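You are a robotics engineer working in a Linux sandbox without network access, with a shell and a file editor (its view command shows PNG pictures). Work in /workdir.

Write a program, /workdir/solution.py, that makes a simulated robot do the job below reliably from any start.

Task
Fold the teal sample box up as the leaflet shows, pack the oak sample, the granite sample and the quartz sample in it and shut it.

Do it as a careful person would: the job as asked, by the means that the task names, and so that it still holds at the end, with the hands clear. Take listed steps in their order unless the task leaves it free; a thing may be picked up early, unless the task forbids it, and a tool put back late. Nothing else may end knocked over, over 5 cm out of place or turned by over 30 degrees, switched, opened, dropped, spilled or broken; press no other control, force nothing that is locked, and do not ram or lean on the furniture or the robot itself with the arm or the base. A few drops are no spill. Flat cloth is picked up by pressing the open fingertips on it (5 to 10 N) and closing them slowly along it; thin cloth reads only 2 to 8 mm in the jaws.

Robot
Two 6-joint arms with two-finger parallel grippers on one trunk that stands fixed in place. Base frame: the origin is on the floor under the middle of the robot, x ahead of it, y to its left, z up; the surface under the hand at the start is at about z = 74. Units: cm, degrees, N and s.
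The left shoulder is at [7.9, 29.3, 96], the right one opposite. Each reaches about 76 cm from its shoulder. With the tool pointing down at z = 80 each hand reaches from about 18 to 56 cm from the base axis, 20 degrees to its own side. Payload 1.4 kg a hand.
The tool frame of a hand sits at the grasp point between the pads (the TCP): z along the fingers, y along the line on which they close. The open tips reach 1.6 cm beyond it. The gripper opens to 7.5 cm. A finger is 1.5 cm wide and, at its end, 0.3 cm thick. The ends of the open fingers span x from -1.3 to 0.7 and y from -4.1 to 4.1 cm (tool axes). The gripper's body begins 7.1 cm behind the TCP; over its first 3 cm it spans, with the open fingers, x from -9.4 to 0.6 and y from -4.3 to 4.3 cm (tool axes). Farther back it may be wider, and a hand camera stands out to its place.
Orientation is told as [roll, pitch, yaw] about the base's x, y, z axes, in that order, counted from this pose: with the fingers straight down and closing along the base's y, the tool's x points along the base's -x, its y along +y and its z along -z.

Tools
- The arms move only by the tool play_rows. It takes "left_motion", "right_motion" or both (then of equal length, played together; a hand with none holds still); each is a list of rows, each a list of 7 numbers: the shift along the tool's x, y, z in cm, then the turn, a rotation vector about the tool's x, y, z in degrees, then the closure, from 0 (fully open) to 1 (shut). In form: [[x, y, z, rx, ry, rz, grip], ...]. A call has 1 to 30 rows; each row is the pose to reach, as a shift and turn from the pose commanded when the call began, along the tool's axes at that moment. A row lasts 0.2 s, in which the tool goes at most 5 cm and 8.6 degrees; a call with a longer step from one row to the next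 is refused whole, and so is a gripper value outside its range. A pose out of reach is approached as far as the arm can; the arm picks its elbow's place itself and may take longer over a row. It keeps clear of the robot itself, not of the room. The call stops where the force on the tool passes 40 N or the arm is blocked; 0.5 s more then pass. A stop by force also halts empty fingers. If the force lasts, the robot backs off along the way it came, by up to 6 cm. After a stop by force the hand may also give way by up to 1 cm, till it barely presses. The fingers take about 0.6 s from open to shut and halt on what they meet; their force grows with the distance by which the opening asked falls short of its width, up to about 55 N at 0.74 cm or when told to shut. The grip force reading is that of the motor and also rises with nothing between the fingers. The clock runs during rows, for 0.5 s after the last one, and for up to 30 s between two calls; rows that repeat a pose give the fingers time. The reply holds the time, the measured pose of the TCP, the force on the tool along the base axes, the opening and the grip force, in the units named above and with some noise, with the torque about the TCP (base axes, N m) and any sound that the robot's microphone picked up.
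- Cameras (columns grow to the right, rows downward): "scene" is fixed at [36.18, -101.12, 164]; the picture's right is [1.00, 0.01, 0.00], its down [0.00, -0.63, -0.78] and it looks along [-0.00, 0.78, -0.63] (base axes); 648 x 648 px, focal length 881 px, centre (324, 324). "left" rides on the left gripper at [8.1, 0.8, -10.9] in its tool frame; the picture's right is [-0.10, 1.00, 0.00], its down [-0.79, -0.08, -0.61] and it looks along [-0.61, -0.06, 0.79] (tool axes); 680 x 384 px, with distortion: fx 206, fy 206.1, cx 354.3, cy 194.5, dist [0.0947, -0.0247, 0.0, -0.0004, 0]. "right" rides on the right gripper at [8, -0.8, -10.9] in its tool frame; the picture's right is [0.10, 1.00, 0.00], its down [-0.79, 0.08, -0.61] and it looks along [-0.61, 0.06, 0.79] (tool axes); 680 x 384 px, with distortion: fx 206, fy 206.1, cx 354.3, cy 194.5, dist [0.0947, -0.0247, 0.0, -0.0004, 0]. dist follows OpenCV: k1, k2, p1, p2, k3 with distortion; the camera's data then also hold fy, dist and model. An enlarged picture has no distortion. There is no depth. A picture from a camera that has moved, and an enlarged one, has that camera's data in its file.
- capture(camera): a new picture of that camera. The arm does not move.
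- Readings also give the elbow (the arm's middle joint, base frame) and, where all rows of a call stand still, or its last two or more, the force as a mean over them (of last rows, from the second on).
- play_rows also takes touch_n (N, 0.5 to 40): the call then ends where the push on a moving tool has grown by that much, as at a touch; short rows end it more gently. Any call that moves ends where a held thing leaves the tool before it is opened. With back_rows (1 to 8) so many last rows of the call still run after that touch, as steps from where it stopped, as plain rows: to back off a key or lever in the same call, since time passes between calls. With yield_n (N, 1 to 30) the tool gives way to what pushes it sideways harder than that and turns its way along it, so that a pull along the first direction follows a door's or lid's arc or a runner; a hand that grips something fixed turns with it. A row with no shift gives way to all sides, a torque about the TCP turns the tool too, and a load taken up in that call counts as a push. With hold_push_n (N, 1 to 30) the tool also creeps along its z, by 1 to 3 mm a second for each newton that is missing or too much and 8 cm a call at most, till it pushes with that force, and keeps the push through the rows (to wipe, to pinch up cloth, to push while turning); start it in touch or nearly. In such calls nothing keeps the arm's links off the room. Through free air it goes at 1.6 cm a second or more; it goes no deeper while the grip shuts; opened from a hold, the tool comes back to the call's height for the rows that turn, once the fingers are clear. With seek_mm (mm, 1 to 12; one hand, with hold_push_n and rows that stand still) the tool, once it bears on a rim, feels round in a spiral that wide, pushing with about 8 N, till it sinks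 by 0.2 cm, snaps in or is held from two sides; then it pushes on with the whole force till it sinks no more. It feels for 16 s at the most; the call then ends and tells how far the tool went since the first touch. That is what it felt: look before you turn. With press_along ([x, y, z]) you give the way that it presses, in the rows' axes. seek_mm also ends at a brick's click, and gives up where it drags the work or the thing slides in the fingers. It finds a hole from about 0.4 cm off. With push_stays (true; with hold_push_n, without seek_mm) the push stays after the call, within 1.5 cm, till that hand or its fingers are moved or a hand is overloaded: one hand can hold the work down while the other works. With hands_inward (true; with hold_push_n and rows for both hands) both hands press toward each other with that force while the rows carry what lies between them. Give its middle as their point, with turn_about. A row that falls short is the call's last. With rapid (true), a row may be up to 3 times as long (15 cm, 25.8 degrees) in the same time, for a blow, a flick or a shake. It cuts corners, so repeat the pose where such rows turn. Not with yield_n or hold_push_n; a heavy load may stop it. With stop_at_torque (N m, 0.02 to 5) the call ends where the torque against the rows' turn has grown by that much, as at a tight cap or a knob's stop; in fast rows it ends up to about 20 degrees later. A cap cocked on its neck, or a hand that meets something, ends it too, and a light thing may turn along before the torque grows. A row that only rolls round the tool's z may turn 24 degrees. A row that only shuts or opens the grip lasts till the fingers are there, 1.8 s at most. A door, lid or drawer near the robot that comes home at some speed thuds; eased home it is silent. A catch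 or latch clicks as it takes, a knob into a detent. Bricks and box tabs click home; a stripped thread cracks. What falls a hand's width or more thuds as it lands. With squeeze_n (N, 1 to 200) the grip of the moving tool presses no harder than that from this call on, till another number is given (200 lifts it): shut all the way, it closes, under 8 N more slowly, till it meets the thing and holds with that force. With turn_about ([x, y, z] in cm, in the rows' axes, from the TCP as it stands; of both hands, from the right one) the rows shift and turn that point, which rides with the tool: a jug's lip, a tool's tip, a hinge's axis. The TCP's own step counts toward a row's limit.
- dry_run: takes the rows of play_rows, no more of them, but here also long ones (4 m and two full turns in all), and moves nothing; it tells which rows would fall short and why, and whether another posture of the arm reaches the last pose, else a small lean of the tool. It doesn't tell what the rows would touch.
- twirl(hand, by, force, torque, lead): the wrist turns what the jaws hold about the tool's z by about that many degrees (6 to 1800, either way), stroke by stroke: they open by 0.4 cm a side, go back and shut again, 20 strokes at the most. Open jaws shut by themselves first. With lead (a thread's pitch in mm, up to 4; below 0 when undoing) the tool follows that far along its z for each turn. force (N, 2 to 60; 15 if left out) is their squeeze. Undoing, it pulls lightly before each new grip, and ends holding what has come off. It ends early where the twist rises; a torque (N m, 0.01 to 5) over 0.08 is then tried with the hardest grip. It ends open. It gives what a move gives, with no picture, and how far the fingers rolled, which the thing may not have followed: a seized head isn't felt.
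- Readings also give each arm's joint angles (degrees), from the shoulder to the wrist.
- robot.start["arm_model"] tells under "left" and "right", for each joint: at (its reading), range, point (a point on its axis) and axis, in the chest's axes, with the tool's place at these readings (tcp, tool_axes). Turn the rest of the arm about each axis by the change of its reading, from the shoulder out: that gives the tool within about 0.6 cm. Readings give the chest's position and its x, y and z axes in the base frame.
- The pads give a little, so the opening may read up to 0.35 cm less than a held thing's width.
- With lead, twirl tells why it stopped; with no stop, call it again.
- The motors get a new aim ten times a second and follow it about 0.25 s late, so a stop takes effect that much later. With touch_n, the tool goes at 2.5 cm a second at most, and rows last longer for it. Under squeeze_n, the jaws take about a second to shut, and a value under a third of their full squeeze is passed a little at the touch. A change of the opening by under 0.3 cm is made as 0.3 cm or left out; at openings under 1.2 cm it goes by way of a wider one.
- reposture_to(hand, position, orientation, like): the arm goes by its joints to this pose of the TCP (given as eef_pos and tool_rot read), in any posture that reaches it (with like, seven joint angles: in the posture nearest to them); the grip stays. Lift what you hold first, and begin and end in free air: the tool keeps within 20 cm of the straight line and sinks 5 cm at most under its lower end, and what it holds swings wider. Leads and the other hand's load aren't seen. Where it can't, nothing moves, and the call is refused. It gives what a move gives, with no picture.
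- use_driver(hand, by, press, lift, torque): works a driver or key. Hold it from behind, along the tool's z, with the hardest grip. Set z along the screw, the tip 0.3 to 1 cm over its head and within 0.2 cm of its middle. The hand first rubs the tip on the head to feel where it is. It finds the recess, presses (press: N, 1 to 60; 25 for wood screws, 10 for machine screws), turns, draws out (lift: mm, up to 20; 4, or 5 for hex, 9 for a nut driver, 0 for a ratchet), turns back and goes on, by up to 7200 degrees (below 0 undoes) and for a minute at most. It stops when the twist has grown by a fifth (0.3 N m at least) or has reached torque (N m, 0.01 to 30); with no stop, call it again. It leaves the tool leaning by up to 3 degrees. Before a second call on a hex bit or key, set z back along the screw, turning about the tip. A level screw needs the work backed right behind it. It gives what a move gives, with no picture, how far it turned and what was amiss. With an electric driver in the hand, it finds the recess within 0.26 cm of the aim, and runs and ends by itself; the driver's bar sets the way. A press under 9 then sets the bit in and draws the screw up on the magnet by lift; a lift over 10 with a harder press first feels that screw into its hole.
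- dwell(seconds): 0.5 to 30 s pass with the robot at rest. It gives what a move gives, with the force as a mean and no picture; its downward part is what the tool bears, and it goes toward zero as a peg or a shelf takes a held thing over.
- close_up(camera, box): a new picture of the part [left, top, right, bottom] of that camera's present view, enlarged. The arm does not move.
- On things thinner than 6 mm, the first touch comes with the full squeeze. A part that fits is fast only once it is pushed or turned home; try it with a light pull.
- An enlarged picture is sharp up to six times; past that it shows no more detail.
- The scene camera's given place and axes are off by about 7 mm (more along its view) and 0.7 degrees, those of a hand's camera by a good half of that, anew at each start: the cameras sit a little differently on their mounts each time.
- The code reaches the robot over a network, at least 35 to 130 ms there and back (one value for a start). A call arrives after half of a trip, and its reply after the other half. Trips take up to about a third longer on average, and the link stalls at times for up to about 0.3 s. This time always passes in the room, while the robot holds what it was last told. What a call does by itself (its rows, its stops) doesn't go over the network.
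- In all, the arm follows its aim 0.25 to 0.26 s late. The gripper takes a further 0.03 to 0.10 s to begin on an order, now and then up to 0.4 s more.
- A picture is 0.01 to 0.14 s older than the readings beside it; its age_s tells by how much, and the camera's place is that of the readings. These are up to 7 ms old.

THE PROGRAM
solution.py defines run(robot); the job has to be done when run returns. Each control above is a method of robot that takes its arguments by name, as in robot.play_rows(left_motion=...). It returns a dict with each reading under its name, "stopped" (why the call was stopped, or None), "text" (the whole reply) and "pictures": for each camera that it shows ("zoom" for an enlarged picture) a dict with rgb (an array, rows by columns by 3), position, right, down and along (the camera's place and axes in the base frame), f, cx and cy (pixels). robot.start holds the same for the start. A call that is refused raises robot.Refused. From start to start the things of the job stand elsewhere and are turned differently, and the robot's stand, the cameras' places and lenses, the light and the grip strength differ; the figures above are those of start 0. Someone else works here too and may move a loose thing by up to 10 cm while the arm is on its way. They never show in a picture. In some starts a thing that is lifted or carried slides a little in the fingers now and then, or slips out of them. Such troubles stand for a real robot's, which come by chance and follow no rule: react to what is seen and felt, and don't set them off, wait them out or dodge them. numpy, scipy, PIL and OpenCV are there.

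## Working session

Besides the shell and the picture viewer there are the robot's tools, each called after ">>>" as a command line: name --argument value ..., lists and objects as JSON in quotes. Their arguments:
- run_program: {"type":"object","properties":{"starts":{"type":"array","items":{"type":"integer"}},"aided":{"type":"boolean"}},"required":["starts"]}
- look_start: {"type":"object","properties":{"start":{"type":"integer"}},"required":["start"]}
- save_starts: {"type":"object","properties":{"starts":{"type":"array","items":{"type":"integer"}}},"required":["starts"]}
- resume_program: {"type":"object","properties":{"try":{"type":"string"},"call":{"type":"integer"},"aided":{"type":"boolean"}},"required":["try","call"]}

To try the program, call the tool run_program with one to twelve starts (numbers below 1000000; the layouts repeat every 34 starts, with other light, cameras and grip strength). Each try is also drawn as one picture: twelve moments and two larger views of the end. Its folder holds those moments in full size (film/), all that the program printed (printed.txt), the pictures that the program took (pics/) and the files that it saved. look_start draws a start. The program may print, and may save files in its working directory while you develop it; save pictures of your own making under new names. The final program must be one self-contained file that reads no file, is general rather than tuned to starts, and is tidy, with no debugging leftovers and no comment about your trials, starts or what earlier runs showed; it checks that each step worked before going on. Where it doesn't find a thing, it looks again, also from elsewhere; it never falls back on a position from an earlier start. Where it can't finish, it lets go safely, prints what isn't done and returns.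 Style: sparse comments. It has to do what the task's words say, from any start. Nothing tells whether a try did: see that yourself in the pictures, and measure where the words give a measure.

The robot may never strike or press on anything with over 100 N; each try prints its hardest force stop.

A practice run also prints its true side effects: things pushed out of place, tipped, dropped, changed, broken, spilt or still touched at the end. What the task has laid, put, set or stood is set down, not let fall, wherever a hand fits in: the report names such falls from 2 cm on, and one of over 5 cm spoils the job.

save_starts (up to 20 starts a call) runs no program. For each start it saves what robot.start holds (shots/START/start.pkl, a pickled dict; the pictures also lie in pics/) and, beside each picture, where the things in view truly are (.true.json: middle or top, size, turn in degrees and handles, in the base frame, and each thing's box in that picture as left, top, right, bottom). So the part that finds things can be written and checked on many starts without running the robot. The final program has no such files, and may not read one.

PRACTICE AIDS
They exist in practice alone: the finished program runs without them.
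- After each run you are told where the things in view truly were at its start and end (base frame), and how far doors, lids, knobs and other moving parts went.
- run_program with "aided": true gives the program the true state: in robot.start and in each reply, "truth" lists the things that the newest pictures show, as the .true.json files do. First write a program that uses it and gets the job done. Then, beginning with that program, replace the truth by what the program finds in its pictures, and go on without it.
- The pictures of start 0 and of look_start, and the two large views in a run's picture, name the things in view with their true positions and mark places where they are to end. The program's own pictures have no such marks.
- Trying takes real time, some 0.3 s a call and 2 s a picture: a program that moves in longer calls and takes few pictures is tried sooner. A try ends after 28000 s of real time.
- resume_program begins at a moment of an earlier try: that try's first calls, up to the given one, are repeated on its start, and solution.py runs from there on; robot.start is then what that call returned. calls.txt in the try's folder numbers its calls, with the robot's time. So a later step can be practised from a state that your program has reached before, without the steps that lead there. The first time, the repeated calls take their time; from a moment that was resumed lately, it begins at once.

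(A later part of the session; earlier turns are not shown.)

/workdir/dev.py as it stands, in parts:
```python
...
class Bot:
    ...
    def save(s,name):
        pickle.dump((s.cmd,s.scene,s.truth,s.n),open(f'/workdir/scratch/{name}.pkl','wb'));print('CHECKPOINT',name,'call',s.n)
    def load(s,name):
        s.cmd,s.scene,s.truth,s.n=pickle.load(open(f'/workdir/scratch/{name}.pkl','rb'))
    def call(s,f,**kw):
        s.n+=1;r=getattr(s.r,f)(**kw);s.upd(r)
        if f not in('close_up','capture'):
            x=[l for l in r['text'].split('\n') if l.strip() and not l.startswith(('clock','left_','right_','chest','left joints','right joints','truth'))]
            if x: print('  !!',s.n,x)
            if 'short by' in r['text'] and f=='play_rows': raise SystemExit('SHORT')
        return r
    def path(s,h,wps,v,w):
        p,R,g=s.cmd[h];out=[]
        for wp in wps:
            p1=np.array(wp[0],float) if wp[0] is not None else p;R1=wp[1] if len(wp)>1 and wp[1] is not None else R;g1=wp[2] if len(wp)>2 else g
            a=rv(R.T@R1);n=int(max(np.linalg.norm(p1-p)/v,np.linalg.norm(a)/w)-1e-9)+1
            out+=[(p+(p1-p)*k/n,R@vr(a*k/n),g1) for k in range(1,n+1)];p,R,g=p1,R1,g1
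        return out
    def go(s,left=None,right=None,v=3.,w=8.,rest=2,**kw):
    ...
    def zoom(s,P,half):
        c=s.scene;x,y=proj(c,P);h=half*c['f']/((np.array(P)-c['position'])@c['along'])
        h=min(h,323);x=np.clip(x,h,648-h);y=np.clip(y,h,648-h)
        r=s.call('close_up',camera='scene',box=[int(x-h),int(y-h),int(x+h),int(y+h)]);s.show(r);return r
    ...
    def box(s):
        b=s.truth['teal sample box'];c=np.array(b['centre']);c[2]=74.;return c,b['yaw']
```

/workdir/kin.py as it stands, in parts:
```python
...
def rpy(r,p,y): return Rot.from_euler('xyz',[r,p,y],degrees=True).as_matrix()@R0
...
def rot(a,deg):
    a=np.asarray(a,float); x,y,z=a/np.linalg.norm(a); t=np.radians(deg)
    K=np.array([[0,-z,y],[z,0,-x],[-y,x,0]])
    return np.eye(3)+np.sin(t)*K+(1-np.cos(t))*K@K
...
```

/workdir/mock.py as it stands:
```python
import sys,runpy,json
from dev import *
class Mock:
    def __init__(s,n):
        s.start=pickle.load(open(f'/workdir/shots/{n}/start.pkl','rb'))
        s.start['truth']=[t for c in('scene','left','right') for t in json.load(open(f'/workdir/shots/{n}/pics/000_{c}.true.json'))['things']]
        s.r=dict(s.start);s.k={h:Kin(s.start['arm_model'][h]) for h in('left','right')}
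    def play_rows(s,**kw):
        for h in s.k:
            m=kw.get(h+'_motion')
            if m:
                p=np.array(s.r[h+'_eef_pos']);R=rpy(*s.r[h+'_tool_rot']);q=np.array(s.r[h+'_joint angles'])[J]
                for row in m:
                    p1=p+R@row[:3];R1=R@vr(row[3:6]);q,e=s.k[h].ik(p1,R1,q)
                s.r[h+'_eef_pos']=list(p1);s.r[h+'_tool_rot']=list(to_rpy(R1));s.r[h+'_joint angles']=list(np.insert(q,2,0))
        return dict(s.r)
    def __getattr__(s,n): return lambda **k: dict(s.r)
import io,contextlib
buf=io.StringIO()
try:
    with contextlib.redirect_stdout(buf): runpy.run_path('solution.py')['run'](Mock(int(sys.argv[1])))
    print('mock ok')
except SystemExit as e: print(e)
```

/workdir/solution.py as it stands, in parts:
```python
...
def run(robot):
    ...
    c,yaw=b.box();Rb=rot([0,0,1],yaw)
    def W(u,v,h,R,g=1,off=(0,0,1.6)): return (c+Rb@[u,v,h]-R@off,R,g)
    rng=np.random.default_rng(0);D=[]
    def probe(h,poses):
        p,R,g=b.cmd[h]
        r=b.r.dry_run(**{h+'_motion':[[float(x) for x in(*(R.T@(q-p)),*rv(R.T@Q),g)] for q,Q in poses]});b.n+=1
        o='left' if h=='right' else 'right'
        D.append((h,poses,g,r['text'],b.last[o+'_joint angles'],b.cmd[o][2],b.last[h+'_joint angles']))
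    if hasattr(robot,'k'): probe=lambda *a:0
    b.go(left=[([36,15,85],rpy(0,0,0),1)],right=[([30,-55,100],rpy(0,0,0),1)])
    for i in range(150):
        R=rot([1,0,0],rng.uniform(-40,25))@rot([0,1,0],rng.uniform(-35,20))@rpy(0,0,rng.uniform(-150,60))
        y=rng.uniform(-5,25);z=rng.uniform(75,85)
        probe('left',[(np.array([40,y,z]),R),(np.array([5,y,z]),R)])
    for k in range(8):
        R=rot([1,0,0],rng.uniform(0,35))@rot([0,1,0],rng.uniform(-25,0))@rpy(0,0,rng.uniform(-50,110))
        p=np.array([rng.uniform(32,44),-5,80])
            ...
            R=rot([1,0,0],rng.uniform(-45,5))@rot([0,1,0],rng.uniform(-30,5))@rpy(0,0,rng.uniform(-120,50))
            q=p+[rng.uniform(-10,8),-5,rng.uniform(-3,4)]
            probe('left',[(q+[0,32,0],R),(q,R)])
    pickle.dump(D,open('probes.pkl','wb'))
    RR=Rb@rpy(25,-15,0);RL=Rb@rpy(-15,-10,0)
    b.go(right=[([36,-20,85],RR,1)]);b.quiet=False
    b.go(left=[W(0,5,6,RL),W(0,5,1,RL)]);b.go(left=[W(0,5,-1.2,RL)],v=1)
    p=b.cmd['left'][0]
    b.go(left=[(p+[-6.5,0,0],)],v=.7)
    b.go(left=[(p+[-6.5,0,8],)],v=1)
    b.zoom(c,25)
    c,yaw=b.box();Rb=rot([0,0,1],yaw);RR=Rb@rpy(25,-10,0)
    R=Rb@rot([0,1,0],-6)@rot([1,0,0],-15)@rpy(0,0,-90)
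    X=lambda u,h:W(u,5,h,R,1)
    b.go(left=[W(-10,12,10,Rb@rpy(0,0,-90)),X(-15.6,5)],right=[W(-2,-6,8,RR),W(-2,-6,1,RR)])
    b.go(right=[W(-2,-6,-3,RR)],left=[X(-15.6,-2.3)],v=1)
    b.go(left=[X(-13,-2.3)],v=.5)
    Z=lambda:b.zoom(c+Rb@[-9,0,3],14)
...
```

>>> run_program --starts '[18]' --aided true

```text
start 18: the program ran to its end; ended at 136 s after 59 calls; force stops 0; side effects: sample box is still touched; picture: runs/015_start18/film.png
truly, at the start (base frame, cm): teal sample box middle [46.4, 4.6, 74.1], turned -8.0 degrees; oak sample middle [68.5, 42.4, 75.0], turned -97.0 degrees; teal sample box inside top [46.4, 4.8, 74.3], turned -8.0 degrees; granite sample middle [42.6, -19.9, 75.0], turned 170.0 degrees; quartz sample middle [70.6, -18.6, 75.0], turned 112.0 degrees; teal sample box left front ear middle [32.9, -4.3, 74.1], turned to -0.0 degrees (shut 90.0, open 0.0); teal sample box left back ear middle [36.0, 16.8, 74.1], turned to 0.0 degrees (shut 90.0, open 0.0); teal sample box inner wall middle [44.0, -11.4, 74.1], turned to -0.0 degrees (shut 90.0, open 0.0); teal sample box wall top middle [44.4, -8.7, 74.1], turned to -0.0 degrees (shut 90.0, open 0.0); teal sample box left side middle [34.4, 6.4, 74.1], turned to 0.0 degrees (shut 90.0, open 0.0); teal sample box front wall middle [44.9, -5.9, 74.1], turned to -0.0 degrees (shut 90.0, open 0.0); teal sample box left lid wing middle [38.6, 27.0, 74.1], turned to 0.0 degrees (shut 90.0, open 0.0); teal sample box back wall middle [48.0, 15.1, 74.1], turned to -0.0 degrees (shut 90.0, open 0.0); teal sample box lid middle [49.5, 25.1, 74.1], turned to 0.0 degrees (shut 90.0, open 0.0); teal sample box right front ear middle [56.8, -7.8, 74.1], turned to -0.0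 degrees (shut 90.0, open 0.0); teal sample box lid flap middle [50.9, 34.6, 74.1], turned to 0.0 degrees (shut 90.0, open 0.0)
truly, at the end (base frame, cm): teal sample box middle [43.8, 4.9, 74.1], turned -9.0 degrees; oak sample middle [68.5, 42.4, 75.0], turned -97.0 degrees; teal sample box inside top [43.8, 5.1, 74.3], turned -9.0 degrees; granite sample middle [42.6, -19.9, 75.0], turned 170.0 degrees; quartz sample middle [70.6, -18.6, 75.0], turned 112.0 degrees; teal sample box front wall middle [42.1, -5.5, 74.2], turned to 0.0 degrees (shut 90.0, open 0.0); teal sample box left side middle [31.8, 6.9, 74.2], turned to 1.4 degrees (shut 90.0, open 0.0); teal sample box wall top middle [41.6, -8.3, 74.2], turned to -0.0 degrees (shut 90.0, open 0.0); teal sample box left back ear middle [33.6, 17.3, 74.2], turned to 0.0 degrees (shut 90.0, open 0.0); teal sample box inner wall middle [41.2, -11.0, 74.2], turned to -0.0 degrees (shut 90.0, open 0.0); teal sample box left front ear middle [30.1, -3.7, 74.2], turned to 0.0 degrees (shut 90.0, open 0.0); teal sample box right front ear middle [54.0, -7.6, 74.2], turned to 0.0 degrees (shut 90.0, open 0.0); teal sample box right side middle [55.8, 3.0, 74.2], turned to 0.0 degrees (shut 90.0, open 0.0); teal sample box back wall middle [45.5, 15.4, 74.1], turned to -0.0 degrees (shut 90.0, open 0.0); teal sample box left lid wing middle [36.2, 27.5, 74.2], turned to 0.0 degrees (shut 90.0, open 0.0); teal sample box right back ear middle [57.4, 13.4, 74.2], turned to 0.0 degrees (shut 90.0, open 0.0)
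truly, parts that move: teal sample box left front ear turns from 90 (shut) to 0 (open) degrees: -0 at the start, -0 to -0 on the way, 0 at the end; teal sample box left back ear turns from 90 (shut) to 0 (open) degrees: 0 at the start, 0 to 0 on the way, 0 at the end; teal sample box inner wall turns from 90 (shut) to 0 (open) degrees: -0 at the start, -0 to -0 on the way, -0 at the end; teal sample box wall top turns from 90 (shut) to 0 (open) degrees: -0 at the start, -0 to -0 on the way, -0 at the end; teal sample box left side turns from 90 (shut) to 0 (open) degrees: 0 at the start, 0 to 1.4 on the way, 1.4 at the end; teal sample box front wall turns from 90 (shut) to 0 (open) degrees: -0 at the start, -0 to -0 on the way, 0 at the end; teal sample box left lid wing turns from 90 (shut) to 0 (open) degrees: 0 at the start, 0 to 0 on the way, 0 at the end; teal sample box back wall turns from 90 (shut) to 0 (open) degrees: -0 at the start, -0 to -0 on the way, -0 at the end
.27] w 0.0 
24 r [39.53 -2.54 76.43] [ 25. -10.  -9.] err [0.17 0.2  0.7 ] [ 0.5 -0.5  0.2] F [-0.13, -0.46, 0.74] w 0.0 
25 l [28.08 11.51 73.24] [   6.  -15. -101.] err [0.33 0.07 0.37] [ 0.1 -0.6  0.3] F [0.14, -0.1, 0.22] w 0.0 
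25 r [39.53 -2.54 72.43] [ 25. -10.  -9.] err [0.73 0.91 3.73] [ 3.5 -0.7  0.7] F [-3.61, -6.29, 16.22] w 0.0 
26 l [30.65 11.11 73.24] [   6.  -15. -101.] err [-1.09  0.63 -0.05] [1.  1.9 0.4] F [-2.21, 1.07, 0.67] w 0.0 
   pic 27 ([43.5, 4.7, 74.1], -8.0, 0) {}
28 l [31.14 11.03 75.04] [   6.  -15. -101.] err [-1.29  0.72 -0.76] [1.3 2.3 0.2] F [-1.03, -0.02, -1.45] w 0.0 
   pic 29 ([43.6, 4.8, 74.1], -9.0, 0) {'left side': 1.3}
30 l [31.64 10.95 76.54] [   6.  -15. -101.] err [-1.53  0.85 -0.95] [1.5 3.2 0. ] F [-2.01, -0.1, -1.85] w 0.0 
   pic 31 ([43.6, 4.8, 74.1], -9.0, 0) {'left side': 1.3}
32 l [32.13 10.87 77.54] [   6.  -15. -101.] err [-0.71  0.23 -0.51] [0.2 1.5 0.1] F [-0.24, 0.24, -0.36] w 0.0 
   pic 33 ([43.7, 4.8, 74.1], -9.0, 0) {'left side': 1.4}
CHECKPOINT e1 call 33
34 l [33.12 10.72 77.84] [   6.  -15. -101.] err [-0.31 -0.08 -0.01] [-0.5  0.3  0. ] F [-0.58, 0.48, 0.08] w 0.0 
   pic 35 ([43.7, 4.8, 74.1], -9.0, 0) {'left side': 1.4}
   pic 37 ([43.7, 4.8, 74.1], -9.0, 0) {'left side': 1.4}
38 l [34.6  10.48 77.84] [   6.  -15. -101.] err [-0.14 -0.04  0.25] [ 0.  -0.5  0.2] F [-1.09, 0.33, 0.26] w 0.0 
   pic 39 ([43.7, 4.8, 74.1], -9.0, 0) {'left side': 1.4}
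   pic 41 ([43.7, 4.9, 74.1], -9.0, 0) {'left side': 1.4}
42 l [35.59 10.32 77.84] [   6.  -15. -101.] err [ 0.02 -0.03  0.15] [ 0.1 -0.5  0.2] F [-1.41, 0.59, -0.04] w 0.0 
   pic 43 ([43.7, 4.9, 74.1], -9.0, 0) {'left side': 1.4}
   pic 45 ([43.7, 4.9, 74.1], -9.0, 0) {'left side': 1.4}
46 l [36.57 10.17 77.84] [   6.  -15. -101.] err [-0.07 -0.06  0.21] [ 0.1 -0.5  0.2] F [-1.0, 0.28, 0.55] w 0.0 
   pic 47 ([43.8, 4.9, 74.1], -9.0, 0) {'left side': 1.4}
   pic 49 ([43.8, 4.9, 74.1], -9.0, 0) {'left side': 1.4}
50 l [37.56 10.01 77.84] [   6.  -15. -101.] err [-0.02  0.06  0.27] [ 0.1 -0.5  0.2] F [-1.49, 0.52, 0.24] w 0.0 
   pic 51 ([43.8, 4.9, 74.1], -9.0, 0) {'left side': 1.4}
   pic 53 ([43.8, 4.9, 74.1], -9.0, 0) {'left side': 1.4}
54 l [38.55  9.85 77.84] [   6.  -15. -101.] err [-0.06 -0.05  0.18] [ 0.2 -0.5  0.2] F [-1.33, 0.25, 0.14] w 0.0 
   pic 55 ([43.8, 4.9, 74.1], -9.0, 0) {'left side': 1.4}
   pic 57 ([43.8, 4.9, 74.1], -9.0, 0) {'left side': 1.4}
   pic 59 ([43.8, 4.9, 74.1], -9.0, 0) {'left side': 1.4}
CHECKPOINT e2 call 59
```

```bash
cd /workdir; head -8 runs/015_start18/printed.txt; python3 - <<'E'
import pickle,re,collections
D=pickle.load(open('/workdir/runs/015_start18/probes.pkl','rb'))
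print(collections.Counter(re.sub(r'[\d.]+','#',d[3]) for d in D).most_common(12))
E
```

```text
19 l [46.89 10.   76.52] [-15. -10.  -8.] err [0.6  0.22 0.75] [ 0.4 -1.   0.1] F [-0.24, 0.19, 0.58] w 0.0 
20 l [46.89 10.   74.32] [-15. -10.  -8.] err [0.62 0.21 1.51] [ 0.3 -0.9  0.1] F [0.08, 0.81, 4.02] w 0.0 
21 l [40.39 10.   74.32] [-15. -10.  -8.] err [ 3.06 -0.84  1.5 ] [-2.4 -6.   0.5] F [3.2, 0.11, 3.87] w 0.0 
22 l [40.39 10.   82.32] [-15. -10.  -8.] err [-0.35  0.29 -0.85] [0.5 1.  0.1] F [-0.05, 0.5, -0.8] w 0.0 
   pic 23 ([42.8, 3.7, 74.2], -9.0, 0) {}
24 l [28.08 11.51 80.54] [   6.  -15. -101.] err [ 0.19  0.28 -0.21] [0.7 0.1 0.3] F [0.91, -0.67, -0.27] w 0.0 
24 r [39.53 -2.54 76.43] [ 25. -10.  -9.] err [0.17 0.2  0.7 ] [ 0.5 -0.5  0.2] F [-0.13, -0.46, 0.74] w 0.0 
25 l [28.08 11.51 73.24] [   6.  -15. -101.] err [0.33 0.07 0.37] [ 0.1 -0.6  0.3] F [0.14, -0.1, 0.22] w 0.0 
[]
```

```bash
cd /workdir; sed -i "s/if hasattr(robot,'k'): probe/if type(robot).__name__=='Mock': probe/; s/\[-6.5,0,0\]/[-11,0,0]/; s/b.go(left=\[(p+\[-6.5,0,8\],)\],v=1)/b.go(left=[(p+[-8,0,0],),(p+[-8,0,8],)],v=1)/" solution.py; python3 mock.py 18
```

```text
mock ok
```

>>> run_program --starts '[18]' --aided true

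```text
start 18: the program ran to its end; ended at 198 s after 529 calls; force stops 0; side effects: sample box is still touched; picture: runs/016_start18/film.png
truly, at the start (base frame, cm): teal sample box middle [46.4, 4.6, 74.1], turned -8.0 degrees; oak sample middle [68.5, 42.4, 75.0], turned -97.0 degrees; teal sample box inside top [46.4, 4.8, 74.3], turned -8.0 degrees; granite sample middle [42.6, -19.9, 75.0], turned 170.0 degrees; quartz sample middle [70.6, -18.6, 75.0], turned 112.0 degrees; teal sample box left front ear middle [32.9, -4.3, 74.1], turned to -0.0 degrees (shut 90.0, open 0.0); teal sample box left back ear middle [36.0, 16.8, 74.1], turned to 0.0 degrees (shut 90.0, open 0.0); teal sample box inner wall middle [44.0, -11.4, 74.1], turned to -0.0 degrees (shut 90.0, open 0.0); teal sample box wall top middle [44.4, -8.7, 74.1], turned to -0.0 degrees (shut 90.0, open 0.0); teal sample box left side middle [34.4, 6.4, 74.1], turned to 0.0 degrees (shut 90.0, open 0.0); teal sample box front wall middle [44.9, -5.9, 74.1], turned to -0.0 degrees (shut 90.0, open 0.0); teal sample box left lid wing middle [38.6, 27.0, 74.1], turned to 0.0 degrees (shut 90.0, open 0.0); teal sample box back wall middle [48.0, 15.1, 74.1], turned to -0.0 degrees (shut 90.0, open 0.0); teal sample box lid middle [49.5, 25.1, 74.1], turned to 0.0 degrees (shut 90.0, open 0.0); teal sample box right front ear middle [56.8, -7.8, 74.1], turned to -0.0 degrees (shut 90.0, open 0.0); teal sample box lid flap middle [50.9, 34.6, 74.1], turned to 0.0 degrees (shut 90.0, open 0.0)
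truly, at the end (base frame, cm): teal sample box middle [41.0, 4.8, 74.1], turned -9.0 degrees; oak sample middle [68.5, 42.4, 75.0], turned -97.0 degrees; teal sample box inside top [41.0, 4.9, 74.3], turned -9.0 degrees; granite sample middle [42.6, -19.9, 75.0], turned 170.0 degrees; quartz sample middle [70.6, -18.6, 75.0], turned 112.0 degrees; teal sample box front wall middle [39.3, -5.7, 74.2], turned to 0.2 degrees (shut 90.0, open 0.0); teal sample box left side middle [29.0, 6.7, 74.2], turned to 1.3 degrees (shut 90.0, open 0.0); teal sample box wall top middle [38.8, -8.5, 74.2], turned to -0.0 degrees (shut 90.0, open 0.0); teal sample box left back ear middle [30.8, 17.1, 74.2], turned to 0.0 degrees (shut 90.0, open 0.0); teal sample box inner wall middle [38.4, -11.2, 74.2], turned to -0.0 degrees (shut 90.0, open 0.0); teal sample box left front ear middle [27.3, -3.9, 74.2], turned to -0.0 degrees (shut 90.0, open 0.0); teal sample box right front ear middle [51.2, -7.8, 74.2], turned to 0.2 degrees (shut 90.0, open 0.0); teal sample box right side middle [53.0, 2.8, 74.2], turned to 0.0 degrees (shut 90.0, open 0.0); teal sample box back wall middle [42.7, 15.2, 74.1], turned to -0.0 degrees (shut 90.0, open 0.0); teal sample box left lid wing middle [33.4, 27.3, 74.2], turned to 0.0 degrees (shut 90.0, open 0.0); teal sample box right back ear middle [54.6, 13.2, 74.2], turned to 0.0 degrees (shut 90.0, open 0.0)
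truly, parts that move: teal sample box left front ear turns from 90 (shut) to 0 (open) degrees: -0 at the start, -0 to -0 on the way, -0 at the end; teal sample box left back ear turns from 90 (shut) to 0 (open) degrees: 0 at the start, 0 to 0 on the way, 0 at the end; teal sample box inner wall turns from 90 (shut) to 0 (open) degrees: -0 at the start, -0 to -0 on the way, -0 at the end; teal sample box wall top turns from 90 (shut) to 0 (open) degrees: -0 at the start, -0 to -0 on the way, -0 at the end; teal sample box left side turns from 90 (shut) to 0 (open) degrees: 0 at the start, -1.4 to 2.3 on the way, 1.3 at the end; teal sample box front wall turns from 90 (shut) to 0 (open) degrees: -0 at the start, -0 to 0.2 on the way, 0.2 at the end; teal sample box left lid wing turns from 90 (shut) to 0 (open) degrees: 0 at the start, 0 to 0 on the way, 0 at the end; teal sample box back wall turns from 90 (shut) to 0 (open) degrees: -0 at the start, -0.3 to -0 on the way, -0 at the end
err [0.17 0.24 0.72] [ 0.5 -0.6  0.2] F [0.1, -0.24, 0.6] w 0.0 
495 l [25.05 10.86 73.24] [   6.  -15. -100.] err [0.31 0.01 0.38] [-0.2 -0.5  0.1] F [0.42, -0.08, 0.82] w 0.0 
495 r [36.74 -3.   72.43] [ 25. -10.  -8.] err [0.77 1.11 3.72] [ 4.1 -0.8  0.5] F [-3.65, -7.45, 18.61] w 0.0 
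496 l [27.62 10.49 73.24] [   6.  -15. -100.] err [-1.09  0.52 -0.07] [0.7 2.1 0. ] F [-2.94, 0.83, 1.7] w 0.0 
   pic 497 ([40.5, 4.4, 74.2], -8.0, 0) {'left side': -1.4}
498 l [28.12 10.42 75.04] [   6.  -15. -100.] err [-1.25  0.69 -0.74] [ 1.2  2.5 -0.1] F [-1.34, 0.44, -1.28] w 0.0 
   pic 499 ([40.7, 4.5, 74.1], -8.0, 0) {'left side': 1.8}
500 l [28.61 10.35 76.54] [   6.  -15. -100.] err [-1.26  0.96 -0.81] [ 1.7  2.8 -0.1] F [-1.55, 0.38, -1.12] w 0.0 
   pic 501 ([40.9, 4.6, 74.1], -9.0, 0) {'left side': 2.3}
502 l [29.11 10.28 77.54] [   6.  -15. -100.] err [-0.5   0.22 -0.48] [ 0.3  1.1 -0.1] F [-0.34, -0.42, -0.89] w 0.0 
   pic 503 ([40.9, 4.6, 74.1], -9.0, 0) {'left side': 1.4}
CHECKPOINT e1 call 503
504 l [30.1  10.15 77.84] [   6.  -15. -100.] err [-0.36  0.08 -0.15] [-0.1  0.5 -0.1] F [-0.58, 0.3, -0.36] w 0.0 
   pic 505 ([40.9, 4.6, 74.1], -9.0, 0) {'left side': 1.3}
   pic 507 ([40.9, 4.6, 74.1], -9.0, 0) {'left side': 1.3}
508 l [31.58  9.94 77.84] [   6.  -15. -100.] err [-0.14  0.02  0.18] [ 0.1 -0.4  0.1] F [-0.92, 0.63, 0.21] w 0.0 
   pic 509 ([40.9, 4.6, 74.1], -9.0, 0) {'left side': 1.3}
   pic 511 ([40.9, 4.6, 74.1], -9.0, 0) {'left side': 1.3}
512 l [32.57  9.8  77.84] [   6.  -15. -100.] err [ 0.01 -0.05  0.19] [ 0.1 -0.4  0. ] F [-1.23, 0.65, 0.07] w 0.0 
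   pic 513 ([41.0, 4.7, 74.1], -9.0, 0) {'left side': 1.3}
   pic 515 ([41.0, 4.7, 74.1], -9.0, 0) {'left side': 1.3}
516 l [33.56  9.66 77.84] [   6.  -15. -100.] err [-0.1   0.01  0.2 ] [ 0.2 -0.3  0.1] F [-1.41, 0.67, 0.11] w 0.0 
   pic 517 ([41.0, 4.7, 74.1], -9.0, 0) {'left side': 1.3}
   pic 519 ([41.0, 4.7, 74.1], -9.0, 0) {'left side': 1.3}
520 l [34.55  9.52 77.84] [   6.  -15. -100.] err [-0.02  0.03  0.23] [ 0.  -0.5  0.1] F [-0.79, 0.47, 0.39] w 0.0 
   pic 521 ([41.0, 4.7, 74.1], -9.0, 0) {'left side': 1.3}
   pic 523 ([41.0, 4.7, 74.1], -9.0, 0) {'left side': 1.3}
524 l [35.54  9.38 77.84] [   6.  -15. -100.] err [-0.09 -0.06  0.12] [ 0.1 -0.4  0. ] F [-1.28, 0.71, 0.45] w 0.0 
   pic 525 ([41.0, 4.7, 74.1], -9.0, 0) {'left side': 1.3}
   pic 527 ([41.0, 4.7, 74.1], -9.0, 0) {'left side': 1.3}
   pic 529 ([41.0, 4.8, 74.1], -9.0, 0) {'left side': 1.3}
CHECKPOINT e2 call 529
```

```bash
cd /workdir; cp runs/016_start18/probes.pkl scratch/probes.pkl
cat > solution.py <<'E'
import sys,os;sys.path.insert(0,'/workdir')
from dev import *
def run(robot):
    b=Bot(robot);b.load('e2')
    c,yaw=b.box();Rb=rot([0,0,1],yaw)
    def W(u,v,h,R,g=1,off=(0,0,1.6)): return (c+Rb@[u,v,h]-R@off,R,g)
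    R=Rb@rot([0,1,0],-12)@rot([1,0,0],-15)@rpy(0,0,-90)
    g=.2
    X=lambda u,h:W(u,5,h,R,g,(0,-3.75*(1-g),1.6))
    b.go(left=[X(-15.6,5),X(-15.6,0)])
    b.go(left=[X(-15.6,-1.5)],v=1)
    b.go(left=[X(-11.5,-1.2)],v=.5)
    Z=lambda:b.zoom(c+Rb@[-9,0,3],14)
    Z()
    for u,h in[(-11,.5),(-10.7,1.5),(-10.5,2.5)]:
        b.go(left=[X(u,h)],v=.4);Z()
    b.save('e3')
    for u in [-9.5,-8.5,-7.5,-6.5,-5]:
        b.go(left=[X(u,2.5)],v=.5);Z()
        b.quiet=True
        b.go(left=[X(-14.5,2)],v=1);Z()
        b.quiet=False
    b.call('dwell',seconds=20)
    Z()
    b.save('e4')
E
python3 - <<'E'
import pickle,re,collections
D=pickle.load(open('/workdir/scratch/probes.pkl','rb'))
for k in collections.Counter(re.sub(r'[\d.]+','#',d[3]) for d in D).most_common(8):print(k)
E
```

```text
("left hand would fall short: row # (row #: the arm would meet the robot's body; short by # cm and # degrees; no clear posture reaches the last pose from here)", 146)
('left hand would fall short: row # (row #: the arm would meet the other arm; short by # cm and # degrees; no clear posture reaches the last pose from here)', 134)
('left hand would fall short: row # (row #: the arm would meet the other arm; short by # cm and # degrees; no clear posture reaches the last pose from here; it does with the tool turned by [#, -#, #] degrees about the base axes)', 57)
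('left hand would fall short: row # (row #: the arm would meet the other arm; short by # cm and # degrees; no clear posture reaches the last pose from here; it does with the tool turned by [-#, -#, #] degrees about the base axes)', 42)
('left hand would fall short: row # (row #: the arm would meet the other arm; short by # cm and # degrees; no clear posture reaches the last pose from here; it does with the tool turned by [-#, #, -#] degrees about the base axes)', 27)
('every row is in reach', 19)
('left hand would fall short: row # (row #: the arm would meet the other arm; short by # cm and # degrees; no clear posture reaches the last pose from here; it does with the tool turned by [-#, -#, -#] degrees about the base axes)', 12)
("left hand would fall short: row # (row #: the arm can't take that pose from this posture; short by # cm and # degrees; no clear posture reaches the last pose from here)", 5)
```

>>> resume_program --try "runs/016_start18" --call 529 --aided true

```text
start 18: the program ran to its end; ended at 264 s after 32 calls; force stops 0; side effects: sample box is still touched; picture: runs/017_start18/film.png
truly, at the start (base frame, cm): teal sample box middle [46.4, 4.6, 74.1], turned -8.0 degrees; oak sample middle [68.5, 42.4, 75.0], turned -97.0 degrees; teal sample box inside top [46.4, 4.8, 74.3], turned -8.0 degrees; granite sample middle [42.6, -19.9, 75.0], turned 170.0 degrees; quartz sample middle [70.6, -18.6, 75.0], turned 112.0 degrees; teal sample box left front ear middle [32.9, -4.3, 74.1], turned to -0.0 degrees (shut 90.0, open 0.0); teal sample box left back ear middle [36.0, 16.8, 74.1], turned to 0.0 degrees (shut 90.0, open 0.0); teal sample box inner wall middle [44.0, -11.4, 74.1], turned to -0.0 degrees (shut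 90.0, open 0.0); teal sample box wall top middle [44.4, -8.7, 74.1], turned to -0.0 degrees (shut 90.0, open 0.0); teal sample box left side middle [34.4, 6.4, 74.1], turned to 0.0 degrees (shut 90.0, open 0.0); teal sample box front wall middle [44.9, -5.9, 74.1], turned to -0.0 degrees (shut 90.0, open 0.0); teal sample box left lid wing middle [38.6, 27.0, 74.1], turned to 0.0 degrees (shut 90.0, open 0.0); teal sample box back wall middle [48.0, 15.1, 74.1], turned to -0.0 degrees (shut 90.0, open 0.0); teal sample box lid middle [49.5, 25.1, 74.1], turned to 0.0 degrees (shut 90.0, open 0.0); teal sample box right front ear middle [56.8, -7.8, 74.1], turned to -0.0 degrees (shut 90.0, open 0.0); teal sample box lid flap middle [50.9, 34.6, 74.1], turned to 0.0 degrees (shut 90.0, open 0.0)
truly, at the end (base frame, cm): teal sample box middle [41.8, 5.0, 74.1], turned -12.0 degrees; oak sample middle [68.5, 42.4, 75.0], turned -97.0 degrees; teal sample box inside top [41.8, 5.1, 74.3], turned -12.0 degrees; granite sample middle [42.6, -19.9, 75.0], turned 170.0 degrees; quartz sample middle [70.6, -18.6, 75.0], turned 112.0 degrees; teal sample box front wall middle [39.6, -5.5, 74.2], turned to 0.1 degrees (shut 90.0, open 0.0); teal sample box left side middle [29.9, 7.4, 74.1], turned to 0.0 degrees (shut 90.0, open 0.0); teal sample box wall top middle [39.1, -8.2, 74.2], turned to -0.0 degrees (shut 90.0, open 0.0); teal sample box left back ear middle [32.1, 17.8, 74.2], turned to 0.0 degrees (shut 90.0, open 0.0); teal sample box inner wall middle [38.5, -10.9, 74.2], turned to -0.0 degrees (shut 90.0, open 0.0); teal sample box left front ear middle [27.7, -3.1, 74.2], turned to 0.0 degrees (shut 90.0, open 0.0); teal sample box right front ear middle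 [51.5, -8.0, 74.2], turned to 0.2 degrees (shut 90.0, open 0.0); teal sample box back wall middle [43.9, 15.4, 74.1], turned to -0.0 degrees (shut 90.0, open 0.0); teal sample box right side middle [53.6, 2.5, 74.2], turned to 0.0 degrees (shut 90.0, open 0.0); teal sample box left lid wing middle [35.2, 27.8, 74.2], turned to 0.0 degrees (shut 90.0, open 0.0); teal sample box lid middle [46.0, 25.3, 74.1], turned to -0.0 degrees (shut 90.0, open 0.0)
truly, parts that move: teal sample box left front ear turns from 90 (shut) to 0 (open) degrees: -0 at the start, -0 to -0 on the way, 0 at the end; teal sample box left back ear turns from 90 (shut) to 0 (open) degrees: 0 at the start, 0 to 0 on the way, 0 at the end; teal sample box inner wall turns from 90 (shut) to 0 (open) degrees: -0 at the start, -0 to -0 on the way, -0 at the end; teal sample box wall top turns from 90 (shut) to 0 (open) degrees: -0 at the start, -0 to -0 on the way, -0 at the end; teal sample box left side turns from 90 (shut) to 0 (open) degrees: 0 at the start, -1.4 to 2.3 on the way, 0 at the end; teal sample box front wall turns from 90 (shut) to 0 (open) degrees: -0 at the start, -0 to 0.2 on the way, 0.1 at the end; teal sample box left lid wing turns from 90 (shut) to 0 (open) degrees: 0 at the start, 0 to 0 on the way, 0 at the end; teal sample box back wall turns from 90 (shut) to 0 (open) degrees: -0 at the start, -0.3 to -0 on the way, -0 at the end
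530 l [29.02 12.18 76.14] [  12.  -15. -102.] err [ 0.09 -0.49  0.13] [-0.7  0.1 -0.2] F [0.14, -0.24, 0.43] w 6.02 
531 l [29.02 12.18 74.64] [  12.  -15. -102.] err [ 0.05 -0.38  0.65] [-0.6  0.1 -0.3] F [-4.25, 1.5, 10.1] w 6.0 
532 l [33.07 11.54 74.94] [  12.  -15. -102.] err [-3.59  0.35  0.73] [ 0.9  7.2 -0.3] F [-13.0, 2.76, 22.3] w 5.93 
   pic 533 ([41.0, 4.8, 74.1], -9.0, 0) {}
534 l [33.56 11.46 76.64] [  12.  -15. -102.] err [-2.15  0.62 -0.63] [ 0.7  4.2 -0.3] F [-2.42, 0.59, -0.07] w 6.04 
   pic 535 ([41.6, 4.8, 74.1], -11.0, 0) {}
536 l [33.86 11.41 77.64] [  12.  -15. -102.] err [-1.49  0.46 -1.06] [ 1.   3.  -0.2] F [-0.99, -0.33, -0.73] w 6.02 
   pic 537 ([41.7, 4.9, 74.1], -12.0, 0) {}
538 l [34.06 11.38 78.64] [  12.  -15. -102.] err [-0.53 -0.08 -0.61] [ 0.   1.3 -0.2] F [-0.42, 0.17, -0.57] w 6.02 
   pic 539 ([41.7, 4.9, 74.1], -12.0, 0) {}
CHECKPOINT e3 call 539
540 l [35.04 11.22 78.64] [  12.  -15. -102.] err [-0.31 -0.26  0.07] [-0.6  0.1 -0.2] F [-0.63, 0.62, 0.13] w 6.02 
   pic 541 ([41.7, 4.9, 74.1], -12.0, 0) {}
   pic 543 ([41.7, 4.9, 74.1], -12.0, 0) {}
544 l [36.03 11.07 78.64] [  12.  -15. -102.] err [-0.05 -0.02 -0.01] [ 0.2 -0.4  0.1] F [-1.14, 0.18, 0.24] w 6.02 
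   pic 545 ([41.7, 4.9, 74.1], -12.0, 0) {}
   pic 547 ([41.7, 4.9, 74.1], -12.0, 0) {}
548 l [37.02 10.91 78.64] [  12.  -15. -102.] err [-0.07 -0.1   0.13] [ 0.2 -0.4  0.1] F [-1.21, 0.19, 0.3] w 6.02 
   pic 549 ([41.7, 4.9, 74.1], -12.0, 0) {}
   pic 551 ([41.7, 4.9, 74.1], -12.0, 0) {}
552 l [38.01 10.76 78.64] [  12.  -15. -102.] err [-0.24  0.09  0.14] [ 0.2 -0.4  0.1] F [-1.27, 0.36, -0.13] w 6.02 
   pic 553 ([41.7, 4.9, 74.1], -12.0, 0) {}
   pic 555 ([41.7, 4.9, 74.1], -12.0, 0) {}
556 l [39.49 10.52 78.64] [  12.  -15. -102.] err [-0.07  0.03  0.24] [ 0.2 -0.4  0.1] F [-1.35, 0.4, 0.02] w 6.02 
   pic 557 ([41.7, 4.9, 74.1], -12.0, 0) {}
   pic 559 ([41.8, 4.9, 74.1], -12.0, 0) {}
   pic 561 ([41.8, 5.0, 74.1], -12.0, 0) {}
CHECKPOINT e4 call 561
```

```bash
cd /workdir; cat dev.py; cat kin.py; ls runs | tail -5
```

```text
import numpy as np, json, pickle, os
from scipy.spatial.transform import Rotation as Rot
from kin import *
np.set_printoptions(precision=2,suppress=True,linewidth=200)
def rv(R): return Rot.from_matrix(R).as_rotvec(degrees=True)
def vr(w): return Rot.from_rotvec(w,degrees=True).as_matrix()
def proj(c,P):
    d=np.asarray(P,float)-c['position']; z=d@c['along']; x=d@c['right']/z; y=d@c['down']/z
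    if 'dist' in c and c['dist'] is not None:
        k1,k2,p1,p2,k3=c['dist']; r2=x*x+y*y; g=1+k1*r2+k2*r2*r2+k3*r2**3
        x,y=x*g+2*p1*x*y+p2*(r2+2*x*x),y*g+p1*(r2+2*y*y)+2*p2*x*y
    return np.stack([c['cx']+c['f']*x,c['cy']+c.get('fy',c['f'])*y],-1)
class Bot:
    def __init__(s,robot):
        s.r=robot;s.last=robot.start;s.n=0;s.quiet=False
        s.cmd={h:[np.array(robot.start[h+'_eef_pos']),rpy(*robot.start[h+'_tool_rot']),0.] for h in('left','right')}
        s.scene=robot.start.get('pictures',{}).get('scene');s.truth={}
        s.upd(robot.start)
        m=pickle.load(open('/workdir/shots/0/start.pkl','rb'))['arm_model'];s.kin={h:Kin(m[h]) for h in m}
    def upd(s,r):
        for t in r.get('truth',[]) or []: s.truth[t['name'].replace('teal sample box ','')]=t
    def save(s,name):
        pickle.dump((s.cmd,s.scene,s.truth,s.n),open(f'/workdir/scratch/{name}.pkl','wb'));print('CHECKPOINT',name,'call',s.n)
    def load(s,name):
        s.cmd,s.scene,s.truth,s.n=pickle.load(open(f'/workdir/scratch/{name}.pkl','rb'))
    def call(s,f,**kw):
        s.n+=1;r=getattr(s.r,f)(**kw);s.upd(r)
        if f not in('close_up','capture'):
            x=[l for l in r['text'].split('\n') if l.strip() and not l.startswith(('clock','left_','right_','chest','left joints','right joints','truth'))]
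            if x: print('  !!',s.n,x)
            if 'short by' in r['text'] and f=='play_rows': raise SystemExit('SHORT')
        return r
    def path(s,h,wps,v,w):
        p,R,g=s.cmd[h];out=[]
        for wp in wps:
            p1=np.array(wp[0],float) if wp[0] is not None else p;R1=wp[1] if len(wp)>1 and wp[1] is not None else R;g1=wp[2] if len(wp)>2 else g
            a=rv(R.T@R1);n=int(max(np.linalg.norm(p1-p)/v,np.linalg.norm(a)/w)-1e-9)+1
            out+=[(p+(p1-p)*k/n,R@vr(a*k/n),g1) for k in range(1,n+1)];p,R,g=p1,R1,g1
        return out
    def go(s,left=None,right=None,v=3.,w=8.,rest=2,**kw):
        P={h:s.path(h,x,v,w) for h,x in(('left',left),('right',right)) if x}
        for h in P:
            q=np.array(s.last[h+'_joint angles'])[J]
            for p,R,g in P[h]:
                q,e=s.kin[h].ik(p,R,q)
                if e>.1: raise SystemExit(f'UNREACHABLE {h} {p} {to_rpy(R)} {q} {e} at call {s.n}')
        n=max(map(len,P.values()))+rest
        for h in P:P[h]+=[P[h][-1]]*(n-len(P[h]))
        for i in range(0,n,30):
            m={}
            for h in P:
                p,R,g=s.cmd[h]
                m[h+'_motion']=[[float(x) for x in(*(R.T@(q-p)),*rv(R.T@Q),gg)] for q,Q,gg in P[h][i:i+30]]
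            r=s.last=s.call('play_rows',**m,**kw)
            for h in P:s.cmd[h]=list(P[h][i:i+30][-1])
            if r['stopped']:
                for h in P:s.cmd[h][:2]=np.array(r[h+'_eef_pos']),rpy(*r[h+'_tool_rot'])
                break
        for h in P:
            with open('log.pkl','ab') as f: pickle.dump((h,s.cmd[h],{k:v for k,v in r.items() if k.startswith(h)}),f)
        for h in P:
            if not s.quiet: print(s.n,h[0],s.cmd[h][0],to_rpy(s.cmd[h][1]).round(0),'err',np.array(r[h+'_eef_pos'])-s.cmd[h][0],rv(rpy(*r[h+'_tool_rot'])@s.cmd[h][1].T).round(1),'F',r.get(h+'_mean force',r[h+'_wrist_force']),'w',r[h+'_gripper_width'],r['stopped'] or '')
        return r
    def zoom(s,P,half):
        c=s.scene;x,y=proj(c,P);h=half*c['f']/((np.array(P)-c['position'])@c['along'])
        h=min(h,323);x=np.clip(x,h,648-h);y=np.clip(y,h,648-h)
        r=s.call('close_up',camera='scene',box=[int(x-h),int(y-h),int(x+h),int(y+h)]);s.show(r);return r
    def cap(s,c):
        r=s.call('capture',camera=c);s.show(r);return r
    def show(s,r):
        T={t['name'].replace('teal sample box ',''):t for t in r.get('truth',[]) or []}
        b=T.get('teal sample box')
        print('   pic',s.n,(b['centre'],b['yaw'],b['tilt']) if b else '',{k:t['now'] for k,t in T.items() if abs(t.get('now',0))>.5})
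    def box(s):
        b=s.truth['teal sample box'];c=np.array(b['centre']);c[2]=74.;return c,b['yaw']
import numpy as np
from scipy.spatial.transform import Rotation as Rot
R0=np.diag([-1.,1.,-1.])
def rpy(r,p,y): return Rot.from_euler('xyz',[r,p,y],degrees=True).as_matrix()@R0
def to_rpy(R): return Rot.from_matrix(R@R0.T).as_euler('xyz',degrees=True)
def rot(a,deg):
    a=np.asarray(a,float); x,y,z=a/np.linalg.norm(a); t=np.radians(deg)
    K=np.array([[0,-z,y],[z,0,-x],[-y,x,0]])
    return np.eye(3)+np.sin(t)*K+(1-np.cos(t))*K@K
J=[0,1,3,4,5,6]
class Kin:
    def __init__(s,m,chest=(0,0,96.)):
        s.at=np.array(m['at'])[J];s.rng=np.array(m['range'])[J];s.pt=np.array(m['point'])[J]+chest
        s.ax=np.array(m['axis'])[J];s.tcp=np.array(m['tcp'])+chest
        s.R=Rot.from_matrix(np.array(m['tool_axes']).T).as_matrix()
    def fk(s,q):
        R=np.eye(3);t=np.zeros(3);P=[];A=[]
        for i in range(6):
            p=R@s.pt[i]+t;a=R@s.ax[i];P.append(p);A.append(a)
            Q=rot(a,q[i]-s.at[i]);R=Q@R;t=Q@(t-p)+p
        return R@s.tcp+t,R@s.R,np.array(P),np.array(A)
    def ik(s,p,R,q,it=40):
        q=np.array(q,float)
        for _ in range(it):
            t,Q,P,A=s.fk(q)
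            e=np.r_[p-t,15*Rot.from_matrix(R@Q.T).as_rotvec()]
            if np.linalg.norm(e)<.01:break
            Jm=np.r_[np.cross(A,t-P).T,15*A.T]
            dq=np.degrees(np.linalg.solve(Jm.T@Jm+.3*np.eye(6),Jm.T@e))
            dq*=min(1,25/np.abs(dq).max())
            q=np.clip(q+dq,s.rng[:,0],s.rng[:,1])
        return q,np.linalg.norm(e)
013_start2
014_start2
015_start18
016_start18
017_start18
```

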